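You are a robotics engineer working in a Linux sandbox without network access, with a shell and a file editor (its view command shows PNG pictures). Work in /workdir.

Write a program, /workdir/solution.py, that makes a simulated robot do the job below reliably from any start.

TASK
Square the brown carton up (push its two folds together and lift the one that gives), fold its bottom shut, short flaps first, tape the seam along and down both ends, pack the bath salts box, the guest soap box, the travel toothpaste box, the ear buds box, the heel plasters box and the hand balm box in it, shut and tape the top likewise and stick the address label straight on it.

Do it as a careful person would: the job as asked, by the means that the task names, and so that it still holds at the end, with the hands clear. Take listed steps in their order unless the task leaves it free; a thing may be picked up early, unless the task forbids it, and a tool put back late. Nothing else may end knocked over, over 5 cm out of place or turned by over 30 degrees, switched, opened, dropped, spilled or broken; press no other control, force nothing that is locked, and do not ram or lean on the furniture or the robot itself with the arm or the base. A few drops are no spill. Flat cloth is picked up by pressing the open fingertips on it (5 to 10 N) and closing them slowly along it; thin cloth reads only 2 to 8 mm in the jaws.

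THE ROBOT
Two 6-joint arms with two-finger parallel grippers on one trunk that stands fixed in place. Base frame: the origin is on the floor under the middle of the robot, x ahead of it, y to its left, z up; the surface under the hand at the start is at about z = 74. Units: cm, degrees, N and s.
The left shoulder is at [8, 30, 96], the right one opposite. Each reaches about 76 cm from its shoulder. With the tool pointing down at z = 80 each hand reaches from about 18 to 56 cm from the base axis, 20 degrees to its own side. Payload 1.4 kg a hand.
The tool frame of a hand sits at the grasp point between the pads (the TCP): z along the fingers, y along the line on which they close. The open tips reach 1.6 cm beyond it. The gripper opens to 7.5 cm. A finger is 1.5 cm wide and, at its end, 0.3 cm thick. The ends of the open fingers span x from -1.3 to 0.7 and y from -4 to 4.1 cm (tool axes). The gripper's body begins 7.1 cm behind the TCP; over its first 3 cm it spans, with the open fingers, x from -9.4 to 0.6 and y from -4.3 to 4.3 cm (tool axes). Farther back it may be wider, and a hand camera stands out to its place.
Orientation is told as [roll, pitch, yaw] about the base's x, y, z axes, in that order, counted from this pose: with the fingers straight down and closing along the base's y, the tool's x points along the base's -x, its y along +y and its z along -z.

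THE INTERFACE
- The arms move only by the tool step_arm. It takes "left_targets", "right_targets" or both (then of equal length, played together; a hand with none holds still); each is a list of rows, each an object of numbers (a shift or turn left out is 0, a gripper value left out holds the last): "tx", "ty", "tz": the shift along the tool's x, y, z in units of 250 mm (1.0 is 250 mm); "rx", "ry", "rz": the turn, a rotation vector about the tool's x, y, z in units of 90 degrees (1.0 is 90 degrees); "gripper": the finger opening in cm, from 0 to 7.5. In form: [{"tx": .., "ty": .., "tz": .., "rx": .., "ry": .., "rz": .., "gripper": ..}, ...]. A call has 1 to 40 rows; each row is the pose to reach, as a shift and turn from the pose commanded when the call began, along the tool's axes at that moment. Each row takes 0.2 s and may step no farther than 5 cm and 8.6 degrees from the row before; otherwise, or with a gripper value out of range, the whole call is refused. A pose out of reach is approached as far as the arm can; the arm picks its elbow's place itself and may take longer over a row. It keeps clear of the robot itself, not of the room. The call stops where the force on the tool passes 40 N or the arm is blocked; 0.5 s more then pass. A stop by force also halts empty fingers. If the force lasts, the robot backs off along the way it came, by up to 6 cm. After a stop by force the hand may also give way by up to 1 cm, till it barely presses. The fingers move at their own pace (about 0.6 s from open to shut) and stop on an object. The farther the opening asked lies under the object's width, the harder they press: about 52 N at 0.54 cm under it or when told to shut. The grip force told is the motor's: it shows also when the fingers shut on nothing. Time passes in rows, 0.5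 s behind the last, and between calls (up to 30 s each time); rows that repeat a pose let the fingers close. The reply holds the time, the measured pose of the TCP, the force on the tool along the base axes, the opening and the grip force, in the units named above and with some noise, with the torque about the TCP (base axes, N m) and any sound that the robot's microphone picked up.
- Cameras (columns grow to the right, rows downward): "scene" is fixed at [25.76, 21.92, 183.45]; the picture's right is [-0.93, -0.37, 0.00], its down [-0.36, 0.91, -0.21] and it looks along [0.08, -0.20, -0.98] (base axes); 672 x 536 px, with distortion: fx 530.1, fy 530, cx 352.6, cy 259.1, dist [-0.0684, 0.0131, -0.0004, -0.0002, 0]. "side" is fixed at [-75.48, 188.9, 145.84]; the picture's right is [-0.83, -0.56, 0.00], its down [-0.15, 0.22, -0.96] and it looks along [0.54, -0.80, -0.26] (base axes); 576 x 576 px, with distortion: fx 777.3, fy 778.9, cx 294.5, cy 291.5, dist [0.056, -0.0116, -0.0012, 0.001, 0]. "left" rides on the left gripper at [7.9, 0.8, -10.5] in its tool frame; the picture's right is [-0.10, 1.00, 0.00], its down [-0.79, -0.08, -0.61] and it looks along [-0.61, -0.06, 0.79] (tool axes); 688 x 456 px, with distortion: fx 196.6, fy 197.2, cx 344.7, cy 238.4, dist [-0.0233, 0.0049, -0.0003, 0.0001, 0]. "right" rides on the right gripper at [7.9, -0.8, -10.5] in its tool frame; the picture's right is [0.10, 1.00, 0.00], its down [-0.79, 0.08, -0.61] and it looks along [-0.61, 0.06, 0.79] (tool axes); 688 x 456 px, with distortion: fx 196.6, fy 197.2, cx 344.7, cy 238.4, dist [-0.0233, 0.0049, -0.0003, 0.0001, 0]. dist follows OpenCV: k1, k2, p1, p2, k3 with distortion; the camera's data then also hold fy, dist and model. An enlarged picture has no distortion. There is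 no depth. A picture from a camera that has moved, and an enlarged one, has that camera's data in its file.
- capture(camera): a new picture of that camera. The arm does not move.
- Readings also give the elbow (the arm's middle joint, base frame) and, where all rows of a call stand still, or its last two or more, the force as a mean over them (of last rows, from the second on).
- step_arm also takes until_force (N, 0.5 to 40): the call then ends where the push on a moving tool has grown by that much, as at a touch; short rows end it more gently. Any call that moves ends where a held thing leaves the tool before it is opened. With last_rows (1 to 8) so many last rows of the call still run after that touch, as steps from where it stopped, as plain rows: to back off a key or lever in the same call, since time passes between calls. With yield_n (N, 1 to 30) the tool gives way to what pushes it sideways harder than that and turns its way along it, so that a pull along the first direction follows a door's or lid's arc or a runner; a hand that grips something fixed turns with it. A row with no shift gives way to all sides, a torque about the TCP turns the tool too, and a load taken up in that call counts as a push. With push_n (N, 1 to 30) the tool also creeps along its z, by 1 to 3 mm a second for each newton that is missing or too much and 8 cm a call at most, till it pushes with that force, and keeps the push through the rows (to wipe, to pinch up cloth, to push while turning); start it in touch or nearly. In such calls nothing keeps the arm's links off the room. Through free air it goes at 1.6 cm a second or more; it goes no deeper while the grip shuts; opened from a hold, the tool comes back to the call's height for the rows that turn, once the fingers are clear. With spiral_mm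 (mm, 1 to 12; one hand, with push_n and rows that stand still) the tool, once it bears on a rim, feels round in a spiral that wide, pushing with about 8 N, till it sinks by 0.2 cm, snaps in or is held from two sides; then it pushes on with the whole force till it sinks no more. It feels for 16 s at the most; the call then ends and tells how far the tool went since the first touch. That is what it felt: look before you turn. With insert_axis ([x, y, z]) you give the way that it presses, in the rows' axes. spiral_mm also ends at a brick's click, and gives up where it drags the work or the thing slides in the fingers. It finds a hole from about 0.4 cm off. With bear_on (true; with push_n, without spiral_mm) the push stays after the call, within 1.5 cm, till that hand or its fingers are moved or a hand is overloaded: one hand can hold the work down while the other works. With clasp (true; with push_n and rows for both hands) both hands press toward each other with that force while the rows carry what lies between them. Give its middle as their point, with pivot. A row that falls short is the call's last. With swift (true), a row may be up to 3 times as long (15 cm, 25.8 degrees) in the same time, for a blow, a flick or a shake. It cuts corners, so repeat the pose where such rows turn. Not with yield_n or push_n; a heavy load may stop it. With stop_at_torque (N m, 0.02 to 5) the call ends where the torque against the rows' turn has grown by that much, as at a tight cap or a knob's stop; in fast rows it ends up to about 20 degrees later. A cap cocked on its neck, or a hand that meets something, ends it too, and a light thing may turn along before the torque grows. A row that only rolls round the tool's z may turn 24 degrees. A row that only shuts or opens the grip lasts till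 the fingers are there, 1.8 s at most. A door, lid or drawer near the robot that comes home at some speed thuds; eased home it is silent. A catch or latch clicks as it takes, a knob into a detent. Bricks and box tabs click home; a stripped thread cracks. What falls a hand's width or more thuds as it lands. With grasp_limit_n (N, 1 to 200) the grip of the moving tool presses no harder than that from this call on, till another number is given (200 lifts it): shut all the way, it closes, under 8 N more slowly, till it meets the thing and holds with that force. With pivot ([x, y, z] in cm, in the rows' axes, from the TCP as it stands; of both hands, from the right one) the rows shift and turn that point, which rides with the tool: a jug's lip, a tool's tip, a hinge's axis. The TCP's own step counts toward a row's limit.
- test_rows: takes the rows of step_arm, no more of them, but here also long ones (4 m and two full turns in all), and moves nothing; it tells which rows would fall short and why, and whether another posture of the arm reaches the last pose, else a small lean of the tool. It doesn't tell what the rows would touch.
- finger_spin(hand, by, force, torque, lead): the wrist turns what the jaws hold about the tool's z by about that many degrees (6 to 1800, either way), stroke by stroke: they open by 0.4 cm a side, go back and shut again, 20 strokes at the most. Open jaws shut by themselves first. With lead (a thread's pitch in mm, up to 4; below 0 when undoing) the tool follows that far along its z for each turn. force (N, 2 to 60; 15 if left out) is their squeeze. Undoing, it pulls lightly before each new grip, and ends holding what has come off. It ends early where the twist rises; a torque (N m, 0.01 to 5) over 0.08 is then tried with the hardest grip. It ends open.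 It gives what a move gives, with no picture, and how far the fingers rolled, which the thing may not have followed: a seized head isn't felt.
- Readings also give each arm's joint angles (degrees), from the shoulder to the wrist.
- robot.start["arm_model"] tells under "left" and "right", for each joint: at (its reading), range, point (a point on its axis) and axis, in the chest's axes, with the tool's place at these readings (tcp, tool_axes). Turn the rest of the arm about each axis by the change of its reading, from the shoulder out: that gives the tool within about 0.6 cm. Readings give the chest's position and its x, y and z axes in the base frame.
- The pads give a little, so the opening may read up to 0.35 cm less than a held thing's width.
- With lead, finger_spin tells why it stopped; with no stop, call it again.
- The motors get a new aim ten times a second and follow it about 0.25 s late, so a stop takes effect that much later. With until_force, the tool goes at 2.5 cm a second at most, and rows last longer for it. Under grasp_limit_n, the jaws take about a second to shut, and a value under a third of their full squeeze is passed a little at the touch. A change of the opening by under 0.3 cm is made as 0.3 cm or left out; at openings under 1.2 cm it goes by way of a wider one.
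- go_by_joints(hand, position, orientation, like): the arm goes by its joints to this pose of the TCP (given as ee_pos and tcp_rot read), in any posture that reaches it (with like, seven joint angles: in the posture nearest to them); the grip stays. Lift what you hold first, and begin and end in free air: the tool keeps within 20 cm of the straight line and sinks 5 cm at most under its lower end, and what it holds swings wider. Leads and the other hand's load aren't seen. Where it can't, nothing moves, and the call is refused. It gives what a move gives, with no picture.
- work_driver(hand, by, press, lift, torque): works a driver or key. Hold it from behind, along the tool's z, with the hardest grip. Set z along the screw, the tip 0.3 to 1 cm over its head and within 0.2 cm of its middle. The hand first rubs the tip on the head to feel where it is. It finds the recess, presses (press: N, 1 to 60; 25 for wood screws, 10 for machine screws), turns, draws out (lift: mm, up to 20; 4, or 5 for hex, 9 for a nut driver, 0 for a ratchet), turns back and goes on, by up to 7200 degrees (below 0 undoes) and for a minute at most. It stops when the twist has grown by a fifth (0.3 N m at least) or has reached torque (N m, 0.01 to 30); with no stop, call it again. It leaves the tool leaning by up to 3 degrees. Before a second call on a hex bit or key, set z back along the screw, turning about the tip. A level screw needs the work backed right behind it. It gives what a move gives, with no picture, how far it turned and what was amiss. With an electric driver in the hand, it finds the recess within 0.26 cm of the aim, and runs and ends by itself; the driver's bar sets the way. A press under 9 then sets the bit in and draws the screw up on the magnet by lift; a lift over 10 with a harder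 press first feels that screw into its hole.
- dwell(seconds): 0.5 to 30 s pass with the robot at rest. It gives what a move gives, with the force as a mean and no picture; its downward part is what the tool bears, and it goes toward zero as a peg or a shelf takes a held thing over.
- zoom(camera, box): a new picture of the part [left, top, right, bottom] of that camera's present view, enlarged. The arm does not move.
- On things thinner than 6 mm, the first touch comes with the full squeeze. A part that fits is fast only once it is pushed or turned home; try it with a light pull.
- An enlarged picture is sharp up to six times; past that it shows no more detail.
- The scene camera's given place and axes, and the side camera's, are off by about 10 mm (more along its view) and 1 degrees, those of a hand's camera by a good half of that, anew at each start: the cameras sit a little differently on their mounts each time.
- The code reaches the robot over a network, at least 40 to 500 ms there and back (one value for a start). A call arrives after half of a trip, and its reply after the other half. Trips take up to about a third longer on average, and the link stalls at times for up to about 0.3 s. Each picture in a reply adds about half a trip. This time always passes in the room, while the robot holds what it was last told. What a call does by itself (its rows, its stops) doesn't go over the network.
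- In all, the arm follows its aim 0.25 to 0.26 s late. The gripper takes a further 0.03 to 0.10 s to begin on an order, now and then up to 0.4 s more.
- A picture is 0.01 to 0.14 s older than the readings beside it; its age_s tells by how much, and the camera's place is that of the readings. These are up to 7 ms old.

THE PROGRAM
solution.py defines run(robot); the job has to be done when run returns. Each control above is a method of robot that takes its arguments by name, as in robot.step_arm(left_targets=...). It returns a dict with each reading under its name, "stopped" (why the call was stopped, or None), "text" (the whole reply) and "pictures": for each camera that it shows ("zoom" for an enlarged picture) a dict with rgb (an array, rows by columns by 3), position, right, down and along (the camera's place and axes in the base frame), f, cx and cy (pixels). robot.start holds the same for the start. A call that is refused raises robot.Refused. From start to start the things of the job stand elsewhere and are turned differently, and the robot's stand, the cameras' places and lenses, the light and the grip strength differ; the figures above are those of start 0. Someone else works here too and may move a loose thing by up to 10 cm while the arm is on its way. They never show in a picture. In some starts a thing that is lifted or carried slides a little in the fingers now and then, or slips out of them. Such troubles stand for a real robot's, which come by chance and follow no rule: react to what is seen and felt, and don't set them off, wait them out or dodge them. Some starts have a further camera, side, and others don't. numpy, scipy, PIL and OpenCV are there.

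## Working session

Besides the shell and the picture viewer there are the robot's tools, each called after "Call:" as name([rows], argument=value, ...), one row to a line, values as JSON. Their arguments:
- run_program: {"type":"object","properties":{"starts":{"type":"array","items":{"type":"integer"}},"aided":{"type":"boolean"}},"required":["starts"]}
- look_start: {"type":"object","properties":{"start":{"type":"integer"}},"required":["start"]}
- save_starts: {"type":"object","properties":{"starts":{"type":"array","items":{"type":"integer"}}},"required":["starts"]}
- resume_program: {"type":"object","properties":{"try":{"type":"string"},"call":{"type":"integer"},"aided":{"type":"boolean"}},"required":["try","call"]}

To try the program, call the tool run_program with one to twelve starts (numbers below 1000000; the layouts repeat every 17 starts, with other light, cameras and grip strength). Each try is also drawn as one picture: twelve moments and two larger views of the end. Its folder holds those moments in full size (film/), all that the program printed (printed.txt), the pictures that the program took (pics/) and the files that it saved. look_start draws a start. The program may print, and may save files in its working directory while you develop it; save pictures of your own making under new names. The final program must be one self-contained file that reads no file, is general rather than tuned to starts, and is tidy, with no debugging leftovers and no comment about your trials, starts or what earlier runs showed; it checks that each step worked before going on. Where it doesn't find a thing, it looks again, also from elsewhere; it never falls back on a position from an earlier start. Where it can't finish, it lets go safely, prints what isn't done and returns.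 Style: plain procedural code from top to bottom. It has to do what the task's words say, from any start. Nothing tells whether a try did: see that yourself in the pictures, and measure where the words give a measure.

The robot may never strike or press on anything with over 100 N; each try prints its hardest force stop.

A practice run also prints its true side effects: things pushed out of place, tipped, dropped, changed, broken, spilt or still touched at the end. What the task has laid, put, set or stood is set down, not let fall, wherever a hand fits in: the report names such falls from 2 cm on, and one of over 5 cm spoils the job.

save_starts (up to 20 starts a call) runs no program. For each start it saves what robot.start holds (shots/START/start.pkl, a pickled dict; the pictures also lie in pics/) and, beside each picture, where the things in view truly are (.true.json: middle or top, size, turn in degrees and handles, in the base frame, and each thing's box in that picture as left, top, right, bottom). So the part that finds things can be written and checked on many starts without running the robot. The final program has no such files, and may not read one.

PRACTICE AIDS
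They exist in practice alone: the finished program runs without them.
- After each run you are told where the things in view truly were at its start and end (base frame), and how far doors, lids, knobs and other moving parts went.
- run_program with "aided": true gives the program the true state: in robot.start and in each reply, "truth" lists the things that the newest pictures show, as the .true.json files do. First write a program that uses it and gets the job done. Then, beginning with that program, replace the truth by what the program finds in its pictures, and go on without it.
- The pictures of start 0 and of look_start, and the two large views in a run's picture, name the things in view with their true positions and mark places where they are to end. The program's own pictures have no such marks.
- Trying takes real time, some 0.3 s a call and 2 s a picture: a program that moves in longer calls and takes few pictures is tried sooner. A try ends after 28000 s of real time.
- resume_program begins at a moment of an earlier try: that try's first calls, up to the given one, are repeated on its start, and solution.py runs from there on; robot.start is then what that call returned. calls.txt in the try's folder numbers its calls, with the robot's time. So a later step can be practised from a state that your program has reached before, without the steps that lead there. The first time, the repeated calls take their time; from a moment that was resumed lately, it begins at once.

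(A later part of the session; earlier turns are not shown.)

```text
truly, at the start (base frame, cm): brown carton middle [38.1, 9.2, 74.2], turned -78.0 degrees; bath salts box middle [40.6, 51.7, 76.0], turned -42.0 degrees; brown carton inside top [33.7, 8.3, 81.8], turned -78.0 degrees; guest soap box middle [27.6, 51.5, 75.5], turned -87.0 degrees; travel toothpaste box middle [55.1, 23.8, 75.4], turned -69.0 degrees; ear buds box middle [63.3, -14.5, 75.9], turned 100.0 degrees; heel plasters box middle [32.1, 32.9, 75.2], turned 76.0 degrees; hand balm box middle [45.9, -24.6, 76.0], turned 106.0 degrees; address label middle [55.3, 41.4, 81.5], turned -101.0 degrees; brown carton back bottom flap middle [32.5, -7.3, 75.1], turned to 0.0 degrees (shut 90.0, open 0.0); brown carton front bottom flap middle [29.4, 7.4, 74.2], turned to 0.0 degrees (shut 90.0, open 0.0); brown carton back wall middle [41.2, -5.4, 75.1], turned to 178.0 degrees (shut 90.0, open 0.0); brown carton left bottom flap middle [29.0, 10.9, 74.8], turned to 0.0 degrees (shut 90.0, open 0.0); brown carton left wall middle [37.4, 12.7, 74.8], turned to 2.0 degrees (shut 90.0, open 0.0); brown carton back top flap middle [49.9, -3.6, 75.1], turned to 0.0 degrees (shut 90.0, open 0.0); brown carton left top flap middle [45.7, 14.4, 74.8], turned to 0.0 degrees (shut 90.0, open 0.0)
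truly, at the end (base frame, cm): brown carton middle [52.7, -1.6, 79.2], turned -28.0 degrees; bath salts box middle [49.2, -5.1, 76.6], turned 147.0 degrees; brown carton inside top [49.0, -8.4, 74.8], turned -28.0 degrees; guest soap box middle [54.5, -12.8, 76.2], turned 147.0 degrees; travel toothpaste box middle [43.7, -9.1, 76.2], turned 153.0 degrees; ear buds box middle [50.0, -5.9, 80.4], turned 62.0 degrees; heel plasters box middle [57.3, -8.1, 75.9], turned -30.0 degrees; hand balm box middle [46.6, -12.7, 79.3], turned -28.0 degrees; address label middle [50.9, -5.2, 84.5], turned -118.0 degrees; red tape gun middle [47.2, -38.7, 76.9], turned -5.0 degrees; brown carton back wall middle [45.8, -15.4, 79.2], turned to 91.8 degrees (shut 90.0, open 0.0); brown carton back top flap middle [47.6, -12.0, 84.3], turned to 90.3 degrees (shut 90.0, open 0.0); label feeder middle [57.8, 40.9, 77.7], turned -101.0 degrees; brown carton right top flap middle [55.6, -12.1, 83.9], turned to 90.0 degrees (shut 90.0, open 0.0); brown carton left top flap middle [42.8, -4.9, 83.9], turned to 90.0 degrees (shut 90.0, open 0.0); brown carton back bottom flap middle [47.6, -12.0, 74.2], turned to 90.0 degrees (shut 90.0, open 0.0)
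truly, parts that move: brown carton back bottom flap turns from 90 (shut) to 0 (open) degrees: 0 at the start, -11.3 to 90.4 on the way, 90 at the end; brown carton front bottom flap turns from 90 (shut) to 0 (open) degrees: 0 at the start, -0.8 to 90.3 on the way, 90 at the end; brown carton back wall turns from 90 (shut) to 0 (open) degrees: 178 at the start, 45.1 to 178 on the way, 91.8 at the end; brown carton left bottom flap turns from 90 (shut) to 0 (open) degrees: 0 at the start, 0 to 142.9 on the way, 89.7 at the end; brown carton left wall turns from 90 (shut) to 0 (open) degrees: 2 at the start, 2 to 134.9 on the way, 88.2 at the end; brown carton back top flap turns from 90 (shut) to 0 (open) degrees: 0 at the start, -3.5 to 90.3 on the way, 90.3 at the end; brown carton left top flap turns from 90 (shut) to 0 (open) degrees: 0 at the start, 0 to 131.1 on the way, 90 at the end; brown carton front top flap turns from 90 (shut) to 0 (open) degrees: 0 at the start, -1.4 to 90.3 on the way, 90.3 at the end
ALL DONE

start 44: the program ran to its end; ended at 2587 s after 1138 calls; force stops 0; side effects: none; picture: runs/113_start44/film.png
truly, at the start (base frame, cm): brown carton middle [30.2, -1.0, 74.2], turned -58.0 degrees; bath salts box middle [20.2, 40.5, 76.0], turned -99.0 degrees; brown carton inside top [26.4, -3.4, 81.8], turned -58.0 degrees; guest soap box middle [32.1, 34.9, 75.5], turned 103.0 degrees; travel toothpaste box middle [48.5, 16.3, 75.4], turned -30.0 degrees; ear buds box middle [52.0, 3.3, 75.9], turned 9.0 degrees; heel plasters box middle [22.9, 21.3, 75.2], turned -113.0 degrees; hand balm box middle [52.2, -30.2, 76.0], turned -179.0 degrees; address label middle [45.9, 34.7, 81.5], turned -82.0 degrees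; brown carton left bottom flap middle [21.1, -2.6, 74.8], turned to 0.0 degrees (shut 90.0, open 0.0); brown carton front bottom flap middle [22.7, -5.7, 74.2], turned to 0.0 degrees (shut 90.0, open 0.0); brown carton left wall middle [28.3, 2.0, 74.8], turned to 2.0 degrees (shut 90.0, open 0.0); brown carton back bottom flap middle [30.7, -18.4, 75.1], turned to 0.0 degrees (shut 90.0, open 0.0); brown carton left top flap middle [35.5, 6.5, 74.8], turned to 0.0 degrees (shut 90.0, open 0.0); brown carton back wall middle [38.2, -13.6, 75.1], turned to 178.0 degrees (shut 90.0, open 0.0); brown carton front top flap middle [37.7, 3.8, 74.2], turned to 0.0 degrees (shut 90.0, open 0.0)
truly, at the end (base frame, cm): brown carton middle [50.0, -1.3, 79.2], turned -27.0 degrees; bath salts box middle [47.1, -5.1, 76.6], turned -26.0 degrees; brown carton inside top [46.5, -8.1, 74.8], turned -27.0 degrees; guest soap box middle [51.1, -13.5, 76.2], turned -25.0 degrees; travel toothpaste box middle [41.2, -9.4, 76.2], turned 155.0 degrees; ear buds box middle [47.5, -5.8, 80.4], turned 63.0 degrees; heel plasters box middle [54.7, -8.2, 75.9], turned 154.0 degrees; hand balm box middle [44.2, -12.4, 79.3], turned -25.0 degrees; address label middle [48.0, -5.1, 84.6], turned -116.0 degrees; label feeder middle [48.5, 35.1, 77.7], turned -82.0 degrees; brown carton back wall middle [43.5, -15.2, 79.2], turned to 92.4 degrees (shut 90.0, open 0.0); brown carton back top flap middle [45.2, -11.9, 84.3], turned to 90.2 degrees (shut 90.0, open 0.0); red tape gun middle [45.1, -55.4, 76.9], turned 32.0 degrees; brown carton right top flap middle [53.2, -11.8, 83.9], turned to 90.0 degrees (shut 90.0, open 0.0); brown carton left top flap middle [40.3, -4.8, 83.9], turned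 to 90.0 degrees (shut 90.0, open 0.0); brown carton back bottom flap middle [45.2, -11.9, 74.2], turned to 90.0 degrees (shut 90.0, open 0.0)
truly, parts that move: brown carton left bottom flap turns from 90 (shut) to 0 (open) degrees: 0 at the start, -0.7 to 153.8 on the way, 89.7 at the end; brown carton front bottom flap turns from 90 (shut) to 0 (open) degrees: 0 at the start, -1.5 to 90.4 on the way, 90 at the end; brown carton left wall turns from 90 (shut) to 0 (open) degrees: 2 at the start, 2 to 135 on the way, 87.6 at the end; brown carton back bottom flap turns from 90 (shut) to 0 (open) degrees: 0 at the start, -12.4 to 90.4 on the way, 90 at the end; brown carton left top flap turns from 90 (shut) to 0 (open) degrees: 0 at the start, 0 to 146.5 on the way, 90 at the end; brown carton back wall turns from 90 (shut) to 0 (open) degrees: 178 at the start, 45 to 178 on the way, 92.4 at the end; brown carton front top flap turns from 90 (shut) to 0 (open) degrees: 0 at the start, -1.7 to 90.4 on the way, 90.3 at the end; brown carton back top flap turns from 90 (shut) to 0 (open) degrees: 0 at the start, -2.6 to 90.3 on the way, 90.2 at the end
76 lay the tape gun ready Trouble: the gun has moved
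429 tape the bottom Trouble: the tape does not run down both ends
610 pack the travel toothpaste box Trouble: a place is out of reach
690 pack the guest soap box Trouble: a move was stopped
781 pack the hand balm box Trouble: a move was stopped
1079 stick the label on Trouble: the label does not lie straight on the carton
1092 stick the label on Trouble: the label does not lie straight on the carton
1105 stick the label on Trouble: the label does not lie straight on the carton
1118 stick the label on Trouble: the label does not lie straight on the carton
1131 stick the label on Trouble: the label does not lie straight on the carton
GAVE UP stick the label on

start 48: the program ran to its end; ended at 867 s after 481 calls; force stops 0; side effects: none; picture: runs/113_start48/film.png
truly, at the start (base frame, cm): brown carton middle [47.3, 5.4, 74.2], turned -97.0 degrees; bath salts box middle [37.7, 39.7, 76.0], turned -99.0 degrees; brown carton inside top [42.8, 5.9, 81.8], turned -97.0 degrees; guest soap box middle [46.0, 24.3, 75.5], turned -84.0 degrees; travel toothpaste box middle [71.0, 6.9, 75.4], turned -80.0 degrees; ear buds box middle [68.3, -11.0, 75.9], turned -83.0 degrees; heel plasters box middle [52.8, 37.1, 75.2], turned -124.0 degrees; hand balm box middle [39.4, -26.5, 76.0], turned -43.0 degrees; address label middle [71.3, 28.5, 81.5], turned -103.0 degrees; brown carton left bottom flap middle [39.3, 9.9, 74.8], turned to 0.0 degrees (shut 90.0, open 0.0); brown carton back bottom flap middle [36.6, -8.4, 75.1], turned to 0.0 degrees (shut 90.0, open 0.0); brown carton front bottom flap middle [38.4, 6.5, 74.2], turned to 0.0 degrees (shut 90.0, open 0.0); brown carton right bottom flap middle [36.6, -11.9, 74.4], turned to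 -0.0 degrees (shut 90.0, open 0.0); brown carton left wall middle [47.7, 8.9, 74.8], turned to 2.0 degrees (shut 90.0, open 0.0); brown carton back wall middle [45.5, -9.5, 75.1], turned to 178.0 degrees (shut 90.0, open 0.0); brown carton left top flap middle [56.1, 7.9, 74.8], turned to 0.0 degrees (shut 90.0, open 0.0)
truly, at the end (base frame, cm): brown carton middle [47.3, -4.6, 74.2], turned -86.0 degrees; bath salts box middle [37.7, 39.7, 76.0], turned -99.0 degrees; brown carton inside top [42.9, -4.9, 81.8], turned -86.0 degrees; guest soap box middle [47.0, 51.4, 75.5], turned -152.0 degrees; travel toothpaste box middle [42.8, 27.9, 75.4], turned -3.0 degrees; ear buds box middle [59.8, -35.7, 75.9], turned 176.0 degrees; heel plasters box middle [52.8, 37.1, 75.2], turned -124.0 degrees; hand balm box middle [36.4, -38.8, 76.0], turned -19.0 degrees; address label middle [71.3, 28.5, 81.5], turned -103.0 degrees; brown carton right bottom flap middle [39.6, -16.8, 81.8], turned to 0.1 degrees (shut 90.0, open 0.0); brown carton right wall middle [48.1, -16.3, 81.8], turned to 86.0 degrees (shut 90.0, open 0.0); red tape gun middle [42.4, -55.3, 76.9], turned 36.0 degrees; brown carton back bottom flap middle [38.5, -6.2, 89.5], turned to -0.0 degrees (shut 90.0, open 0.0); brown carton right top flap middle [56.5, -15.8, 81.8], turned to 0.1 degrees (shut 90.0, open 0.0); brown carton back wall middle [47.4, -5.7, 89.5], turned to 94.0 degrees (shut 90.0, open 0.0); brown carton left bottom flap middle [38.2, 5.5, 81.9], turned to -0.0 degrees (shut 90.0, open 0.0)
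truly, parts that move: brown carton left bottom flap turns from 90 (shut) to 0 (open) degrees: 0 at the start, -0.1 to 0.1 on the way, -0 at the end; brown carton back bottom flap turns from 90 (shut) to 0 (open) degrees: 0 at the start, 0 to 0.2 on the way, -0 at the end; brown carton front bottom flap turns from 90 (shut) to 0 (open) degrees: 0 at the start, 0 to 0.5 on the way, 0.3 at the end; brown carton right bottom flap turns from 90 (shut) to 0 (open) degrees: -0 at the start, -0 to 0.2 on the way, 0.1 at the end; brown carton left wall turns from 90 (shut) to 0 (open) degrees: 2 at the start, 2 to 135 on the way, 86 at the end; brown carton back wall turns from 90 (shut) to 0 (open) degrees: 178 at the start, 45 to 178 on the way, 94 at the end; brown carton left top flap turns from 90 (shut) to 0 (open) degrees: 0 at the start, -0.1 to 3.7 on the way, 1 at the end; brown carton back top flap turns from 90 (shut) to 0 (open) degrees: 0 at the start, -1 to 0.3 on the way, -1 at the end
76 lay the tape gun ready Trouble: the gun has moved
405 stand the carton on its top Trouble: a place is out of reach
413 stand the carton on its top Trouble: a place is out of reach
435 stand the carton on its top Trouble: a place is out of reach
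457 stand the carton on its top Trouble: a place is out of reach
474 stand the carton on its top Trouble: a place is out of reach
GAVE UP stand the carton on its top
```

```bash
cd /workdir; for s in 34 37; do echo == $s; tail -5 runs/113_start$s/log.txt | cut -c1-220; tail -4 runs/113_start$s/calls.txt; tail -5 runs/113_start$s/printed.txt | cut -c1-300; done; sed -n 60,177p src/turn.py
```

```text
== 34
941 SEEN label 0.1,0.1,1 moved 0.1
941 label 2.2 0.0 66.0 90.0
946 SEEN label 0.1,0.1,0 moved 0.1
  [call 951 step_arm: stopped in row 1 (left hand): the force on the tool passed its limit a F [-0.1, -0.8, 0.7] [1.1, 0.1, 0.3]]
960 press 2.5 (hd 28 lean 24 q [ 42.  -0. -43.])
963 2217.5 s step_arm
964 2222.3 s step_arm
965 2223.9 s step_arm
966 2227.5 s step_arm
== 37
DONE tape the top cpu 4 == checkpoint 19 at call 844 t=2027.0
846 SEEN label 0.1,0.4,-0 moved 0.3
846 label 2.0 0.0 78.0 -90.0
850 SEEN label 0.2,0.4,-0 moved 0.1
858 press 2.0 (hd 0 lean 12 q [60.  4. 92.])
860 2063.9 s step_arm
861 2068.5 s step_arm
862 2070.2 s step_arm
863 2074.0 s step_arm
solution.py:2982: RuntimeWarning: invalid value encountered in arccos
  return f"(hd {heading_of(z):.0f} lean {np.degrees(np.arccos(-z[2])):.0f} q {joints_at(hand, P)[3:].round(0)})"
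    fingers(**{hand: 3.0})
    move(**{hand: [backed_off(aimed(hand))]}, step=1.5)


def plan_raise(end, place, heading):
    """The margin, the grip and the poses with which the left hand stands the lying carton up with this end on top.

    Where the hand cannot lie level it meets the upper flap askew, which bends a little."""
    start, face = S.pose["carton"], max(LONG_FACES, key=lambda face: outward(face)[2])
    way = np.sign((start[1] @ turn(X, 90.0))[2, 2]) * ENDS[end]
    poses, plans = tumble(start, 90 * way, place, heading), []
    line = point_of(compose(start, flap_frame(face, end, 0, S.shear)), (FLAP - 1.5) * Y)
    for tilt in (0, 20):
        askew = turn(start[1][:, 0], way * tilt)
        path = [(line + askew @ (start[0] - line), askew @ start[1])] + poses[1 + tilt // 15:]
        least, grip = best_grip("left", face, end, path)
        plans.append((min(least, carton_margin(poses), 2.0) - tilt / 40, grip, path))
    return max(plans, key=lambda plan: plan[0])


def raise_carton(end, spots):
    spot = first_good(spots, lambda spot: plan_raise(end, *spot)[0], 1.3)
    least, grip, poses = plan_raise(end, *spot)
    dbg('raise', spot, least, desc('left', compose(poses[0], grip)), desc('left', compose(poses[-1], grip)))
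    pinch = reach_in("left", compose(poses[0], grip), 4.0)
    move([shifted(pinch, angle_between(poses[0][1], S.pose["carton"][1]) / 14 * Z)], grip={"left": 0}, step=0.5, hold=4)
    carry("left", grip, poses[1:])
    leave_flap("left")


def plan_laying(place, heading):
    """The margin, the grip, the poses and the hand's way off with which the right hand lays the carton on its near
    wall: it pinches the far top flap by its end, past the short flap."""
    start, far = S.pose["carton"], faces_for_hands(LONG_FACES)["left"]
    poses = tumble(start, 90 if far == "back" else -90, place, heading)
    inward = -seam_direction()
    pinch = point_of(compose(start, flap_frame(far, "top", 0, S.shear)), 3.2 * Y) - 10.3 * inward, aim(heading_of(inward), 50, 180)
    grip = compose(invert(start), pinch)
    hands = [compose(pose, grip) for pose in poses]
    leaving = [shifted(hands[-1], up * Z - 6.5 * toward(heading)) for up in (0.6, 7)]
    least = min(margin("right", pose, hand_balls(3.0), room(*CARTON_PARTS)[k == 0:]) for k, pose in enumerate(hands + leaving))
    return min(least, carton_margin(poses)), grip, poses, leaving


def press_down(spots, beside, force):
    """Hold the carton down with the left fingertips, clear of the right hand at some poses, and of where the motors aim."""
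    rival = np.vstack([body_balls("right", shifted(pose, by), hand_balls(3.0)) + (0, 0, 0, 1) for pose in beside for by in (0 * Z, force / 3.5 * Z)])
    press, least = first_good([best_touch("left", spot, Z, rival) for spot in spots], lambda plan: plan[1])
    dbg('press', least, desc('left', press))
    fingers(left=0)
    go("left", shifted(press, 3 * Z))
    move([press, with_tip(press, -force * Z)], step=0.8)
    return press


def ease_off(press):
    move([press, shifted(press, 4 * Z)], step=1.0)
    stand_by("left")


def lay_on_side(spots):
    def judge(spot):
        least, _, poses, _ = plan_laying(*spot)
        return min(least, supposing(poses[-1], lambda: max(plan_raise("top", *spot)[0] for spot in UPRIGHT_SPOTS[::3]))) if least > 0 else least

    spot = first_good(spots, judge, 1.3)
    least, grip, poses, leaving = plan_laying(*spot)
    pinch, inward = compose(poses[0], grip), -seam_direction()
    far = outward(faces_for_hands(LONG_FACES)["left"])
    dbg('lay', spot, least)
    fingers(right=3.0)
    go("right", shifted(pinch, -4.5 * inward + Z))
    press = press_down([roller_spot(-1, ROLLER_RADIUS - 0.5) + 5 * far], [shifted(pinch, by * inward) for by in (-4, 3)], 22)
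    move(right=[shifted(pinch, -2.5 * inward), with_tip(pinch, 6 * inward)], step=0.6, hold=2)
    fingers(5, right=0)
    move(right=[pinch], step=0.8)
    ease_off(press)
    carry("right", grip, poses[1:])
    # The short flap's edge holds the inner finger like a barb.
    press = press_down([poses[-1][0] + (WIDE + 0.5) * Z + along * toward(spot[1]) for along in (0, 3, 6)], [aimed("right"), leaving[0]], 16)
    move(right=[shifted(aimed("right"), 0.6 * Z)], grip={"right": 1.6}, hold=3)
    move(right=leaving[:1], step=0.7, hold=2)
    dbg(fl('out'))
    ease_off(press)
    move(right=leaving[1:])


def slide_carton(end, target):
    """Pinch a long flap and slide the standing carton to a pose."""
    for _ in range(3):
        if norm(target[0] - S.pose["carton"][0]) < 1.5 and angle_between(target[1], S.pose["carton"][1]) < 3.5:
            return
        poses = [between(S.pose["carton"], target, t)[:2] for t in np.linspace(0, 1, 5)]
        least, grip, hand = max([(*best_grip(hand, face, end, poses), hand) for hand in HANDS for face in LONG_FACES], key=lambda plan: plan[0])
        dbg('slide', hand, least, desc(hand, compose(poses[0], grip)), desc(hand, compose(poses[-1], grip)))
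        reach_in(hand, compose(poses[0], grip), 4.0)
        fingers(5, **{hand: 0})
        carry(hand, grip, poses[1:] + [target])
        leave_flap(hand)
        stand_by(hand)
        track()


def spot_pose(spot, end):
    """The standing carton's pose at a place and heading, turned whichever way round is nearer."""
    heading = heading_of(S.pose["carton"][1][:, 0])
    return standing(*spot[0][:2], heading + wrap(spot[1] - heading, 180), end)


def spots(*ranges):
    return [(vec(x, y, TABLE), heading) for x, y, heading in itertools.product(*ranges)]


UPSIDE_DOWN_SPOTS = spots((44,), (-5,), (-65, -55))
LYING_SPOTS = spots((50,), (-7, -11), (-44, -54)) + spots((47, 45), (-15, -19), (-54, -64))
UPRIGHT_SPOTS = spots((47,), (-7,), (-24, -44)) + spots((45,), (-15,), (-24, -44))
PACKING_SPOT = vec(43, -15, TABLE), -65
SEAM_SPOTS = spots((50, 48, 46), (-7, -10, -13), (-26, -30, -35))
```

```bash
cd /workdir && grep -n -A24 "DONE tape the bottom" runs/113_start33/log.txt | cut -c1-230; echo; grep -n -A14 "DONE square" runs/113_start48/log.txt | cut -c1-230; grep -c . runs/113_start48/log.txt; grep "TROUBLE\|DONE" runs/113_start48/log.txt | cut -c1-150 | head
```

```text
127:DONE tape the bottom cpu 15 == checkpoint 09 at call 456 t=1098.3
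128-456 first_good 8 1.5
129-456 lay (array([ 47., -19.,  74.]), -64) 1.5
130-460 first_good 1 1.2
131-460 press 1.2 (hd -97 lean 60 q [40. 55. 58.])
132-471 carried th=87.4 bb=90 bt=-3 ft=2 lb=90 lt=24 [45.6, -18.6, 74.4] -64.0 2
133-471 first_good 3 -0.6
134-471 press -0.6 (hd -63 lean 48 q [ 26.  16. -65.])
135-  [call 474 text: left hand out of reach, approached as far as the arm can: row 19 (row 19: the arm would meet the other arm; short by 0.3 cm and 0.0 degrees)]
136-  [call 475 text: right hand out of reach, approached as far as the arm can: row 1 (row 1: the arm would meet the other arm; short by 1.1 cm and 0.0 degrees)]
137-476 out th=87.4 bb=90 bt=-1 lt=10 rb=91 [45.8, -18.6, 74.2] -65.0 0
138-495 TRACK true [ 45.9 -18.9  81.9] hd -65 up [ 0. -1.  0.] th 87 bb=90 fb=90 lb=90 rb=91 | prior (1.1,-0.1,-0.0) hd -178.6 sh -0  | seen (6.9,3.0,-0.0) hd -179.3 sh 6  0.6
139-495 first_good 1 1.4
140-495 raise (array([47., -7., 74.]), -24) 1.4 (hd -24 lean 77 q [-36. -40.  62.]) (hd -24 lean 48 q [ 4. -8. -9.])
141-516 TRACK true [ 45.9 -18.9  81.9] hd -65 up [ 0. -1.  0.] th 87 bb=90 bt=-1 fb=90 lb=90 rb=91 | prior (6.9,3.0,-0.0) hd -179.3 sh 6  | seen (6.9,3.0,-0.0) hd -179.2 sh 6  0.63
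142-520 TROUBLE Trouble('the fingers missed the flap') @ turn_over:2765 > raise_carton:1962 > carry:1929 > pinched:1924 > require:191  th=87.4 bb=90 bt=-1 fb=90 lb=90 rb=91 [47.8, -17.4, 74.2] -71.0 0
143-Trouble: the fingers missed the flap
144-528 TRACK true [ 47.9 -17.7  81.9] hd -71 up [ 0. -1.  0.] th 87 bb=90 fb=90 lb=90 rb=91 | prior (4.8,1.8,-0.0) hd -173.2 sh 6  | seen (7.2,2.3,-0.0) hd -178.9 sh 6  0.62
145-529 first_good 4 1.2
146-529 raise (array([47., -7., 74.]), -24) 1.2 (hd -40 lean 90 q [-66. -20.  90.]) (hd -24 lean 60 q [-15. -10.  -6.])
147-535 TRACK true [ 47.9 -17.7  81.9] hd -71 up [-0. -1. -0.] th 87 bb=90 bt=-1 fb=90 lb=90 rb=91 | prior (7.2,2.3,-0.0) hd -179.0 sh 6  | seen (7.3,2.4,-0.0) hd -179.8 sh 6  0.61
148-537 TROUBLE Trouble('the fingers missed the flap') @ turn_over:2765 > raise_carton:1962 > carry:1929 > pinched:1924 > require:191  th=87.4 bb=90 bt=-1 fb=90 lb=90 rb=91 [50.6, -20.3, 74.2] -68.0 0
149-Trouble: the fingers missed the flap
150-576 TRACK true [ 50.8 -20.6  81.8] hd -68 up [-0. -1. -0.] th 87 bb=90 fb=90 lb=90 rb=91 | prior (4.4,5.3,-0.0) hd 177.4 sh 6  | seen (7.2,2.3,0.0) hd 179.6 sh 3  0.59
151-577 first_good 4 -0.1

121:DONE square the carton up cpu 25 == checkpoint 04 at call 404 t=808.5
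122-404 first_good 2 -6.8
123-404 raise (array([44., -5., 74.]), -65) -6.8 (hd -115 lean 80 q [95. 80. 35.]) (hd -65 lean 60 q [ 1. 14. 10.])
124-405 TROUBLE Trouble('a place is out of reach') @ stand_upside_down:2738 > raise_carton:1960 > reach_in:1917 > go:659 > require:191  th=None  [47.3, -4.6, 74.2] -86.0 0
125-Trouble: a place is out of reach
126-411 TRACK true [47.4 -5.1 81.8] hd -86 up [-0. -1. -0.] th 86  | prior (0.4,-0.0,-0.0) hd 179.9 sh 8  | seen (0.1,-0.1,-0.0) hd 179.9 sh 8  0.6
127-412 first_good 2 -6.8
128-412 raise (array([44., -5., 74.]), -65) -6.8 (hd -115 lean 80 q [95. 80. 34.]) (hd -65 lean 60 q [ 1. 14. 10.])
129-413 TROUBLE Trouble('a place is out of reach') @ stand_upside_down:2738 > raise_carton:1960 > reach_in:1917 > go:659 > require:191  th=86.0  [47.3, -4.6, 74.2] -86.0 0
130-Trouble: a place is out of reach
131-433 TRACK true [47.4 -5.1 81.8] hd -86 up [-0. -1. -0.] th 86  | prior (0.1,-0.1,-0.0) hd 179.9 sh 8  | seen (0.1,-0.1,-0.0) hd 179.9 sh 8  0.61
132-434 first_good 2 -6.8
133-434 raise (array([44., -5., 74.]), -65) -6.8 (hd -115 lean 80 q [95. 80. 34.]) (hd -65 lean 60 q [ 1. 14. 10.])
134-435 TROUBLE Trouble('a place is out of reach') @ stand_upside_down:2738 > raise_carton:1960 > reach_in:1917 > go:659 > require:191  th=86.0  [47.3, -4.6, 74.2] -86.0 0
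135-Trouble: a place is out of reach
147
DONE find the things cpu 23 == checkpoint 01 at call 64 t=173.5
76 TROUBLE Trouble('the gun has moved') @ turn_gun:2117 > take_gun:2088 > stayed:1350 > require:191  th=2.0  [47.3, 5.4, 74.2] -97.0 0
DONE lay the tape gun ready cpu 4 == checkpoint 02 at call 111 t=250.0
DONE make room cpu 25 == checkpoint 03 at call 236 t=488.0
DONE square the carton up cpu 25 == checkpoint 04 at call 404 t=808.5
405 TROUBLE Trouble('a place is out of reach') @ stand_upside_down:2738 > raise_carton:1960 > reach_in:1917 > go:659 > require:191  th=None  [47.3, -4
413 TROUBLE Trouble('a place is out of reach') @ stand_upside_down:2738 > raise_carton:1960 > reach_in:1917 > go:659 > require:191  th=86.0  [47.3, -4
435 TROUBLE Trouble('a place is out of reach') @ stand_upside_down:2738 > raise_carton:1960 > reach_in:1917 > go:659 > require:191  th=86.0  [47.3, -4
457 TROUBLE Trouble('a place is out of reach') @ stand_upside_down:2738 > raise_carton:1960 > reach_in:1917 > go:659 > require:191  th=86.0  [47.3, -4
474 TROUBLE Trouble('a place is out of reach') @ stand_upside_down:2738 > raise_carton:1960 > reach_in:1917 > go:659 > require:191  th=86.0  [47.3, -4
```

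```bash
cd /workdir && wc -l src/*.py && cat src/ORDER && cat src/shapes.py
```

```text
   320 src/dev.py
   396 src/find.py
   292 src/fold.py
   150 src/job.py
   173 src/kin.py
    74 src/label.py
   220 src/motion.py
   317 src/pack.py
   190 src/plan.py
   324 src/see.py
   157 src/shapes.py
   124 src/square.py
   264 src/tape.py
   177 src/turn.py
  3178 total
kin motion shapes plan see find fold square turn tape pack label job


# ---------------------------------------------------------------- shapes and clearance

# Balls (x, y, z, radius) in the tool frame that cover a finger, y from its inner face, and the rest of the hand.
FINGER = np.array([
    (0.25, 0.15, 1.3, 0.3), (-0.6, 0.15, 1.3, 0.3), (0.2, 0.3, 0.2, 0.4), (-0.7, 0.3, 0.2, 0.4), (-1.6, 0.3, 0.2, 0.4),
    (0.1, 0.5, -1.2, 0.5), (-1.3, 0.5, -1.2, 0.5), (-2.7, 0.5, -1.2, 0.5), (-0.1, 0.8, -2.7, 0.75),
    (-2.0, 0.8, -2.7, 0.75), (-3.8, 0.8, -2.7, 0.75), (-0.3, 1.2, -4.3, 1.0), (-2.6, 1.2, -4.3, 1.0),
    (-4.9, 1.2, -4.3, 1.0), (-0.4, 1.7, -6.2, 1.1), (-2.5, 1.7, -6.2, 1.1), (-4.6, 1.7, -6.2, 1.1),
    (-6.6, 1.7, -6.0, 1.1), (-8.6, 1.7, -6.5, 1.1)])
PALM = np.array(
    [(x, y, -8.3, 1.3) for x in (-8.3, -5.7, -3.1, -0.5) for y in (-3.3, -1.1, 1.1, 3.3)]
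    + [(-4.4, 0, -11.5, 3.0), (-4.4, 0, -14.5, 3.0), (-8.2, 0, -10.4, 1.8), (-4.4, 0, -17.0, 3.6)]
    + [(x, 0, -12.6, 0.8) for x in (-0.5, 1.0, 2.5, 4.0, 5.5, 7.0)] + [(8.5, 0, -12.1, 2.0)])
TIP = vec(-0.2, 0, 1.6)


def moved(balls, pose):
    centres = pose[0][..., None, :] + balls[:, :3] @ transposed(pose[1])
    return np.concatenate([centres, np.broadcast_to(balls[:, 3:], centres.shape[:-1] + (1,))], -1)


def hand_balls(opening, behind=9.0):
    """Balls of the hand in its own frame, with only those of the fingers that lie behind a given z."""
    finger = FINGER[FINGER[:, 2] < behind] + (0, opening / 2, 0, 0)
    return np.vstack([finger, finger * (1, -1, 1, 1), PALM])


def arm_balls(hand, q):
    (shoulder, elbow, bend, wrist, centre, _), _ = arm_chain(hand, q)
    motor = centre + 6.5 * turn(Z, q[..., 0]) @ turn(Y, q[..., 1:4].sum(-1) - 180) @ X
    links = ((0.8 * shoulder + 0.2 * elbow, elbow, 4, 4.5), (elbow, bend, 1, 6.0), (elbow, elbow, 1, 7.5),
             (bend, wrist, 5, 4.2), (wrist, centre, 2, 3.9), (wrist, motor, 2, 3.1), (centre, motor, 2, 3.1))
    centres = np.stack([a + (b - a) * (k + 1) / n for a, b, n, _ in links for k in range(n)], -2)
    radii = np.array([[r] for _, _, n, r in links for _ in range(n)])
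    return np.concatenate([centres, np.broadcast_to(radii, centres.shape[:-1] + (1,))], -1)


def body_balls(hand, pose, local):
    """Balls of the whole arm, from those that ride with its tool."""
    return np.concatenate([moved(local, pose), arm_balls(hand, joints_at(hand, pose))], -2)


def block(centre, half, R=np.eye(3)):
    return np.asarray(centre, float), R, np.asarray(half, float)


def blocks_at(pose, blocks):
    return [(*compose(pose, one), one[2]) for one in blocks]


def clearance(balls, blocks):
    """The least distance between some balls and some blocks."""
    least = np.full(balls.shape[:-2], 99.0)
    points = balls[..., :3].reshape(-1, 3)
    low, high = points.min(0, initial=999), points.max(0, initial=-999)
    for centre, R, half in blocks:
        if (abs(centre - (low + high) / 2) < abs(R) @ half + (high - low) / 2 + 9).all():
            x, y, z = abs(R.T @ (points - centre).T) - half[:, None]
            outside = np.sqrt(np.maximum(x, 0) ** 2 + np.maximum(y, 0) ** 2 + np.maximum(z, 0) ** 2)
            distance = outside + np.minimum(np.maximum(x, np.maximum(y, z)), 0)
            least = np.minimum(least, (distance.reshape(balls.shape[:-1]) - balls[..., 3]).min(-1))
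    return least


def apart(a, b):
    """The least distance between two sets of balls."""
    p, q = a[..., :3], b[..., :3]
    squares = (p * p).sum(-1)[..., None] + (q * q).sum(-1)[..., None, :] - 2 * p @ transposed(q)
    return (np.sqrt(np.maximum(squares, 0)) - a[..., 3:] - b[..., None, :, 3]).min((-1, -2))


TABLE_TOP = block((70, 0, TABLE - 5), (55, 90, 5))
STAND = block((0, 0, 86.3), (18.5, 42.5, 3.2))
MAST = block((-2.5, 0, 125), (4, 4, 40))

# The carton's frame: x to its right wall, y to its front wall, z to its top. Its shear is 90 when square.
WALL = 0.35
LONG, WIDE, HIGH = 11.35, 7.85, 5.05
FLAP = 7.55
SHORT_FACES, LONG_FACES = ("left", "right"), ("back", "front")
ENDS = {"top": 1.0, "bottom": -1.0}


def wall_frame(face, shear=90.0):
    """A wall's middle and its outward normal in the carton's frame."""
    c, s = cos_sin(shear)
    sign = 1.0 if face in ("right", "front") else -1.0
    inner, out = ((LONG - WALL) * X, np.array([s, c, 0])) if face in SHORT_FACES else ((WIDE - WALL) * np.array([-c, s, 0]), Y)
    return sign * (inner + WALL / 2 * out), sign * out


def flap_frame(face, end, angle, shear=90.0):
    """A flap's pose in the carton's frame: x along its hinge, y to its free edge, z out of its outer face."""
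    middle, out = wall_frame(face, shear)
    up = ENDS[end] * Z
    c, s = cos_sin(vec(angle))
    edge, normal = c * up - s * out, c * out + s * up
    return middle + up * (HIGH - WALL * (face in SHORT_FACES)), axes_of(np.cross(edge, normal), edge, normal)


def flap_block(face, end, angle, shear=90.0):
    hinge, axes = flap_frame(face, end, angle, shear)
    return block(hinge + axes[:, 1] * FLAP / 2, (7.2 if face in SHORT_FACES else 10.7, FLAP / 2, WALL / 2), axes)


def carton_parts(flaps, shear=90.0):
    """Blocks of the walls and of each flap; flaps maps (face, end) to an angle from the wall's line."""
    parts = {"walls": []}
    for face in SHORT_FACES + LONG_FACES:
        middle, out = wall_frame(face, shear)
        half = (WIDE - WALL, HIGH - WALL, WALL / 2) if face in SHORT_FACES else (LONG - WALL, HIGH, WALL / 2)
        parts["walls"].append(block(middle, half, axes_of(np.cross(Z, out), Z, out)))
        for end in ENDS:
            parts[face, end] = [flap_block(face, end, flaps.get((face, end), 0.0), shear)]
    return parts


CARTON_PARTS = tuple(carton_parts({}))


def note_carton(pose, shear=None):
    S.pose["carton"], S.shear = pose[:2], shear or S.shear
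    for name, blocks in carton_parts(S.flaps, S.shear).items():
        S.blocks[name] = blocks_at(pose, blocks)


def carton_state():
    return S.pose["carton"], S.shear, dict(S.flaps)


def suppose(state):
    pose, shear, S.flaps = state
    note_carton(pose, shear)


def supposing(pose, judge, flaps={}):
    """What a function gives if the carton stands square at this pose, with some flaps at other angles."""
    before = carton_state()
    suppose((pose, 90.0, {**S.flaps, **flaps}))
    try:
        return judge()
    finally:
        suppose(before)


def on_table(pose, blocks):
    """The pose at the height where these blocks of it rest on the table."""
    places, axes, halves = map(np.array, zip(*blocks))
    return shifted(pose, (TABLE - (point_of(pose, places)[:, 2] - (abs(pose[1][2] @ axes) * halves).sum(1)).min()) * Z)


def standing(x, y, heading, end):
    """The carton's pose when it stands with this end up: on its open top flaps, or on its shut bottom."""
    along, top = toward(heading), ENDS[end] * Z
    return vec(x, y, TABLE + HIGH + (WALL / 2 if end == "top" else FLAP)), axes_of(along, np.cross(top, along), top)
```

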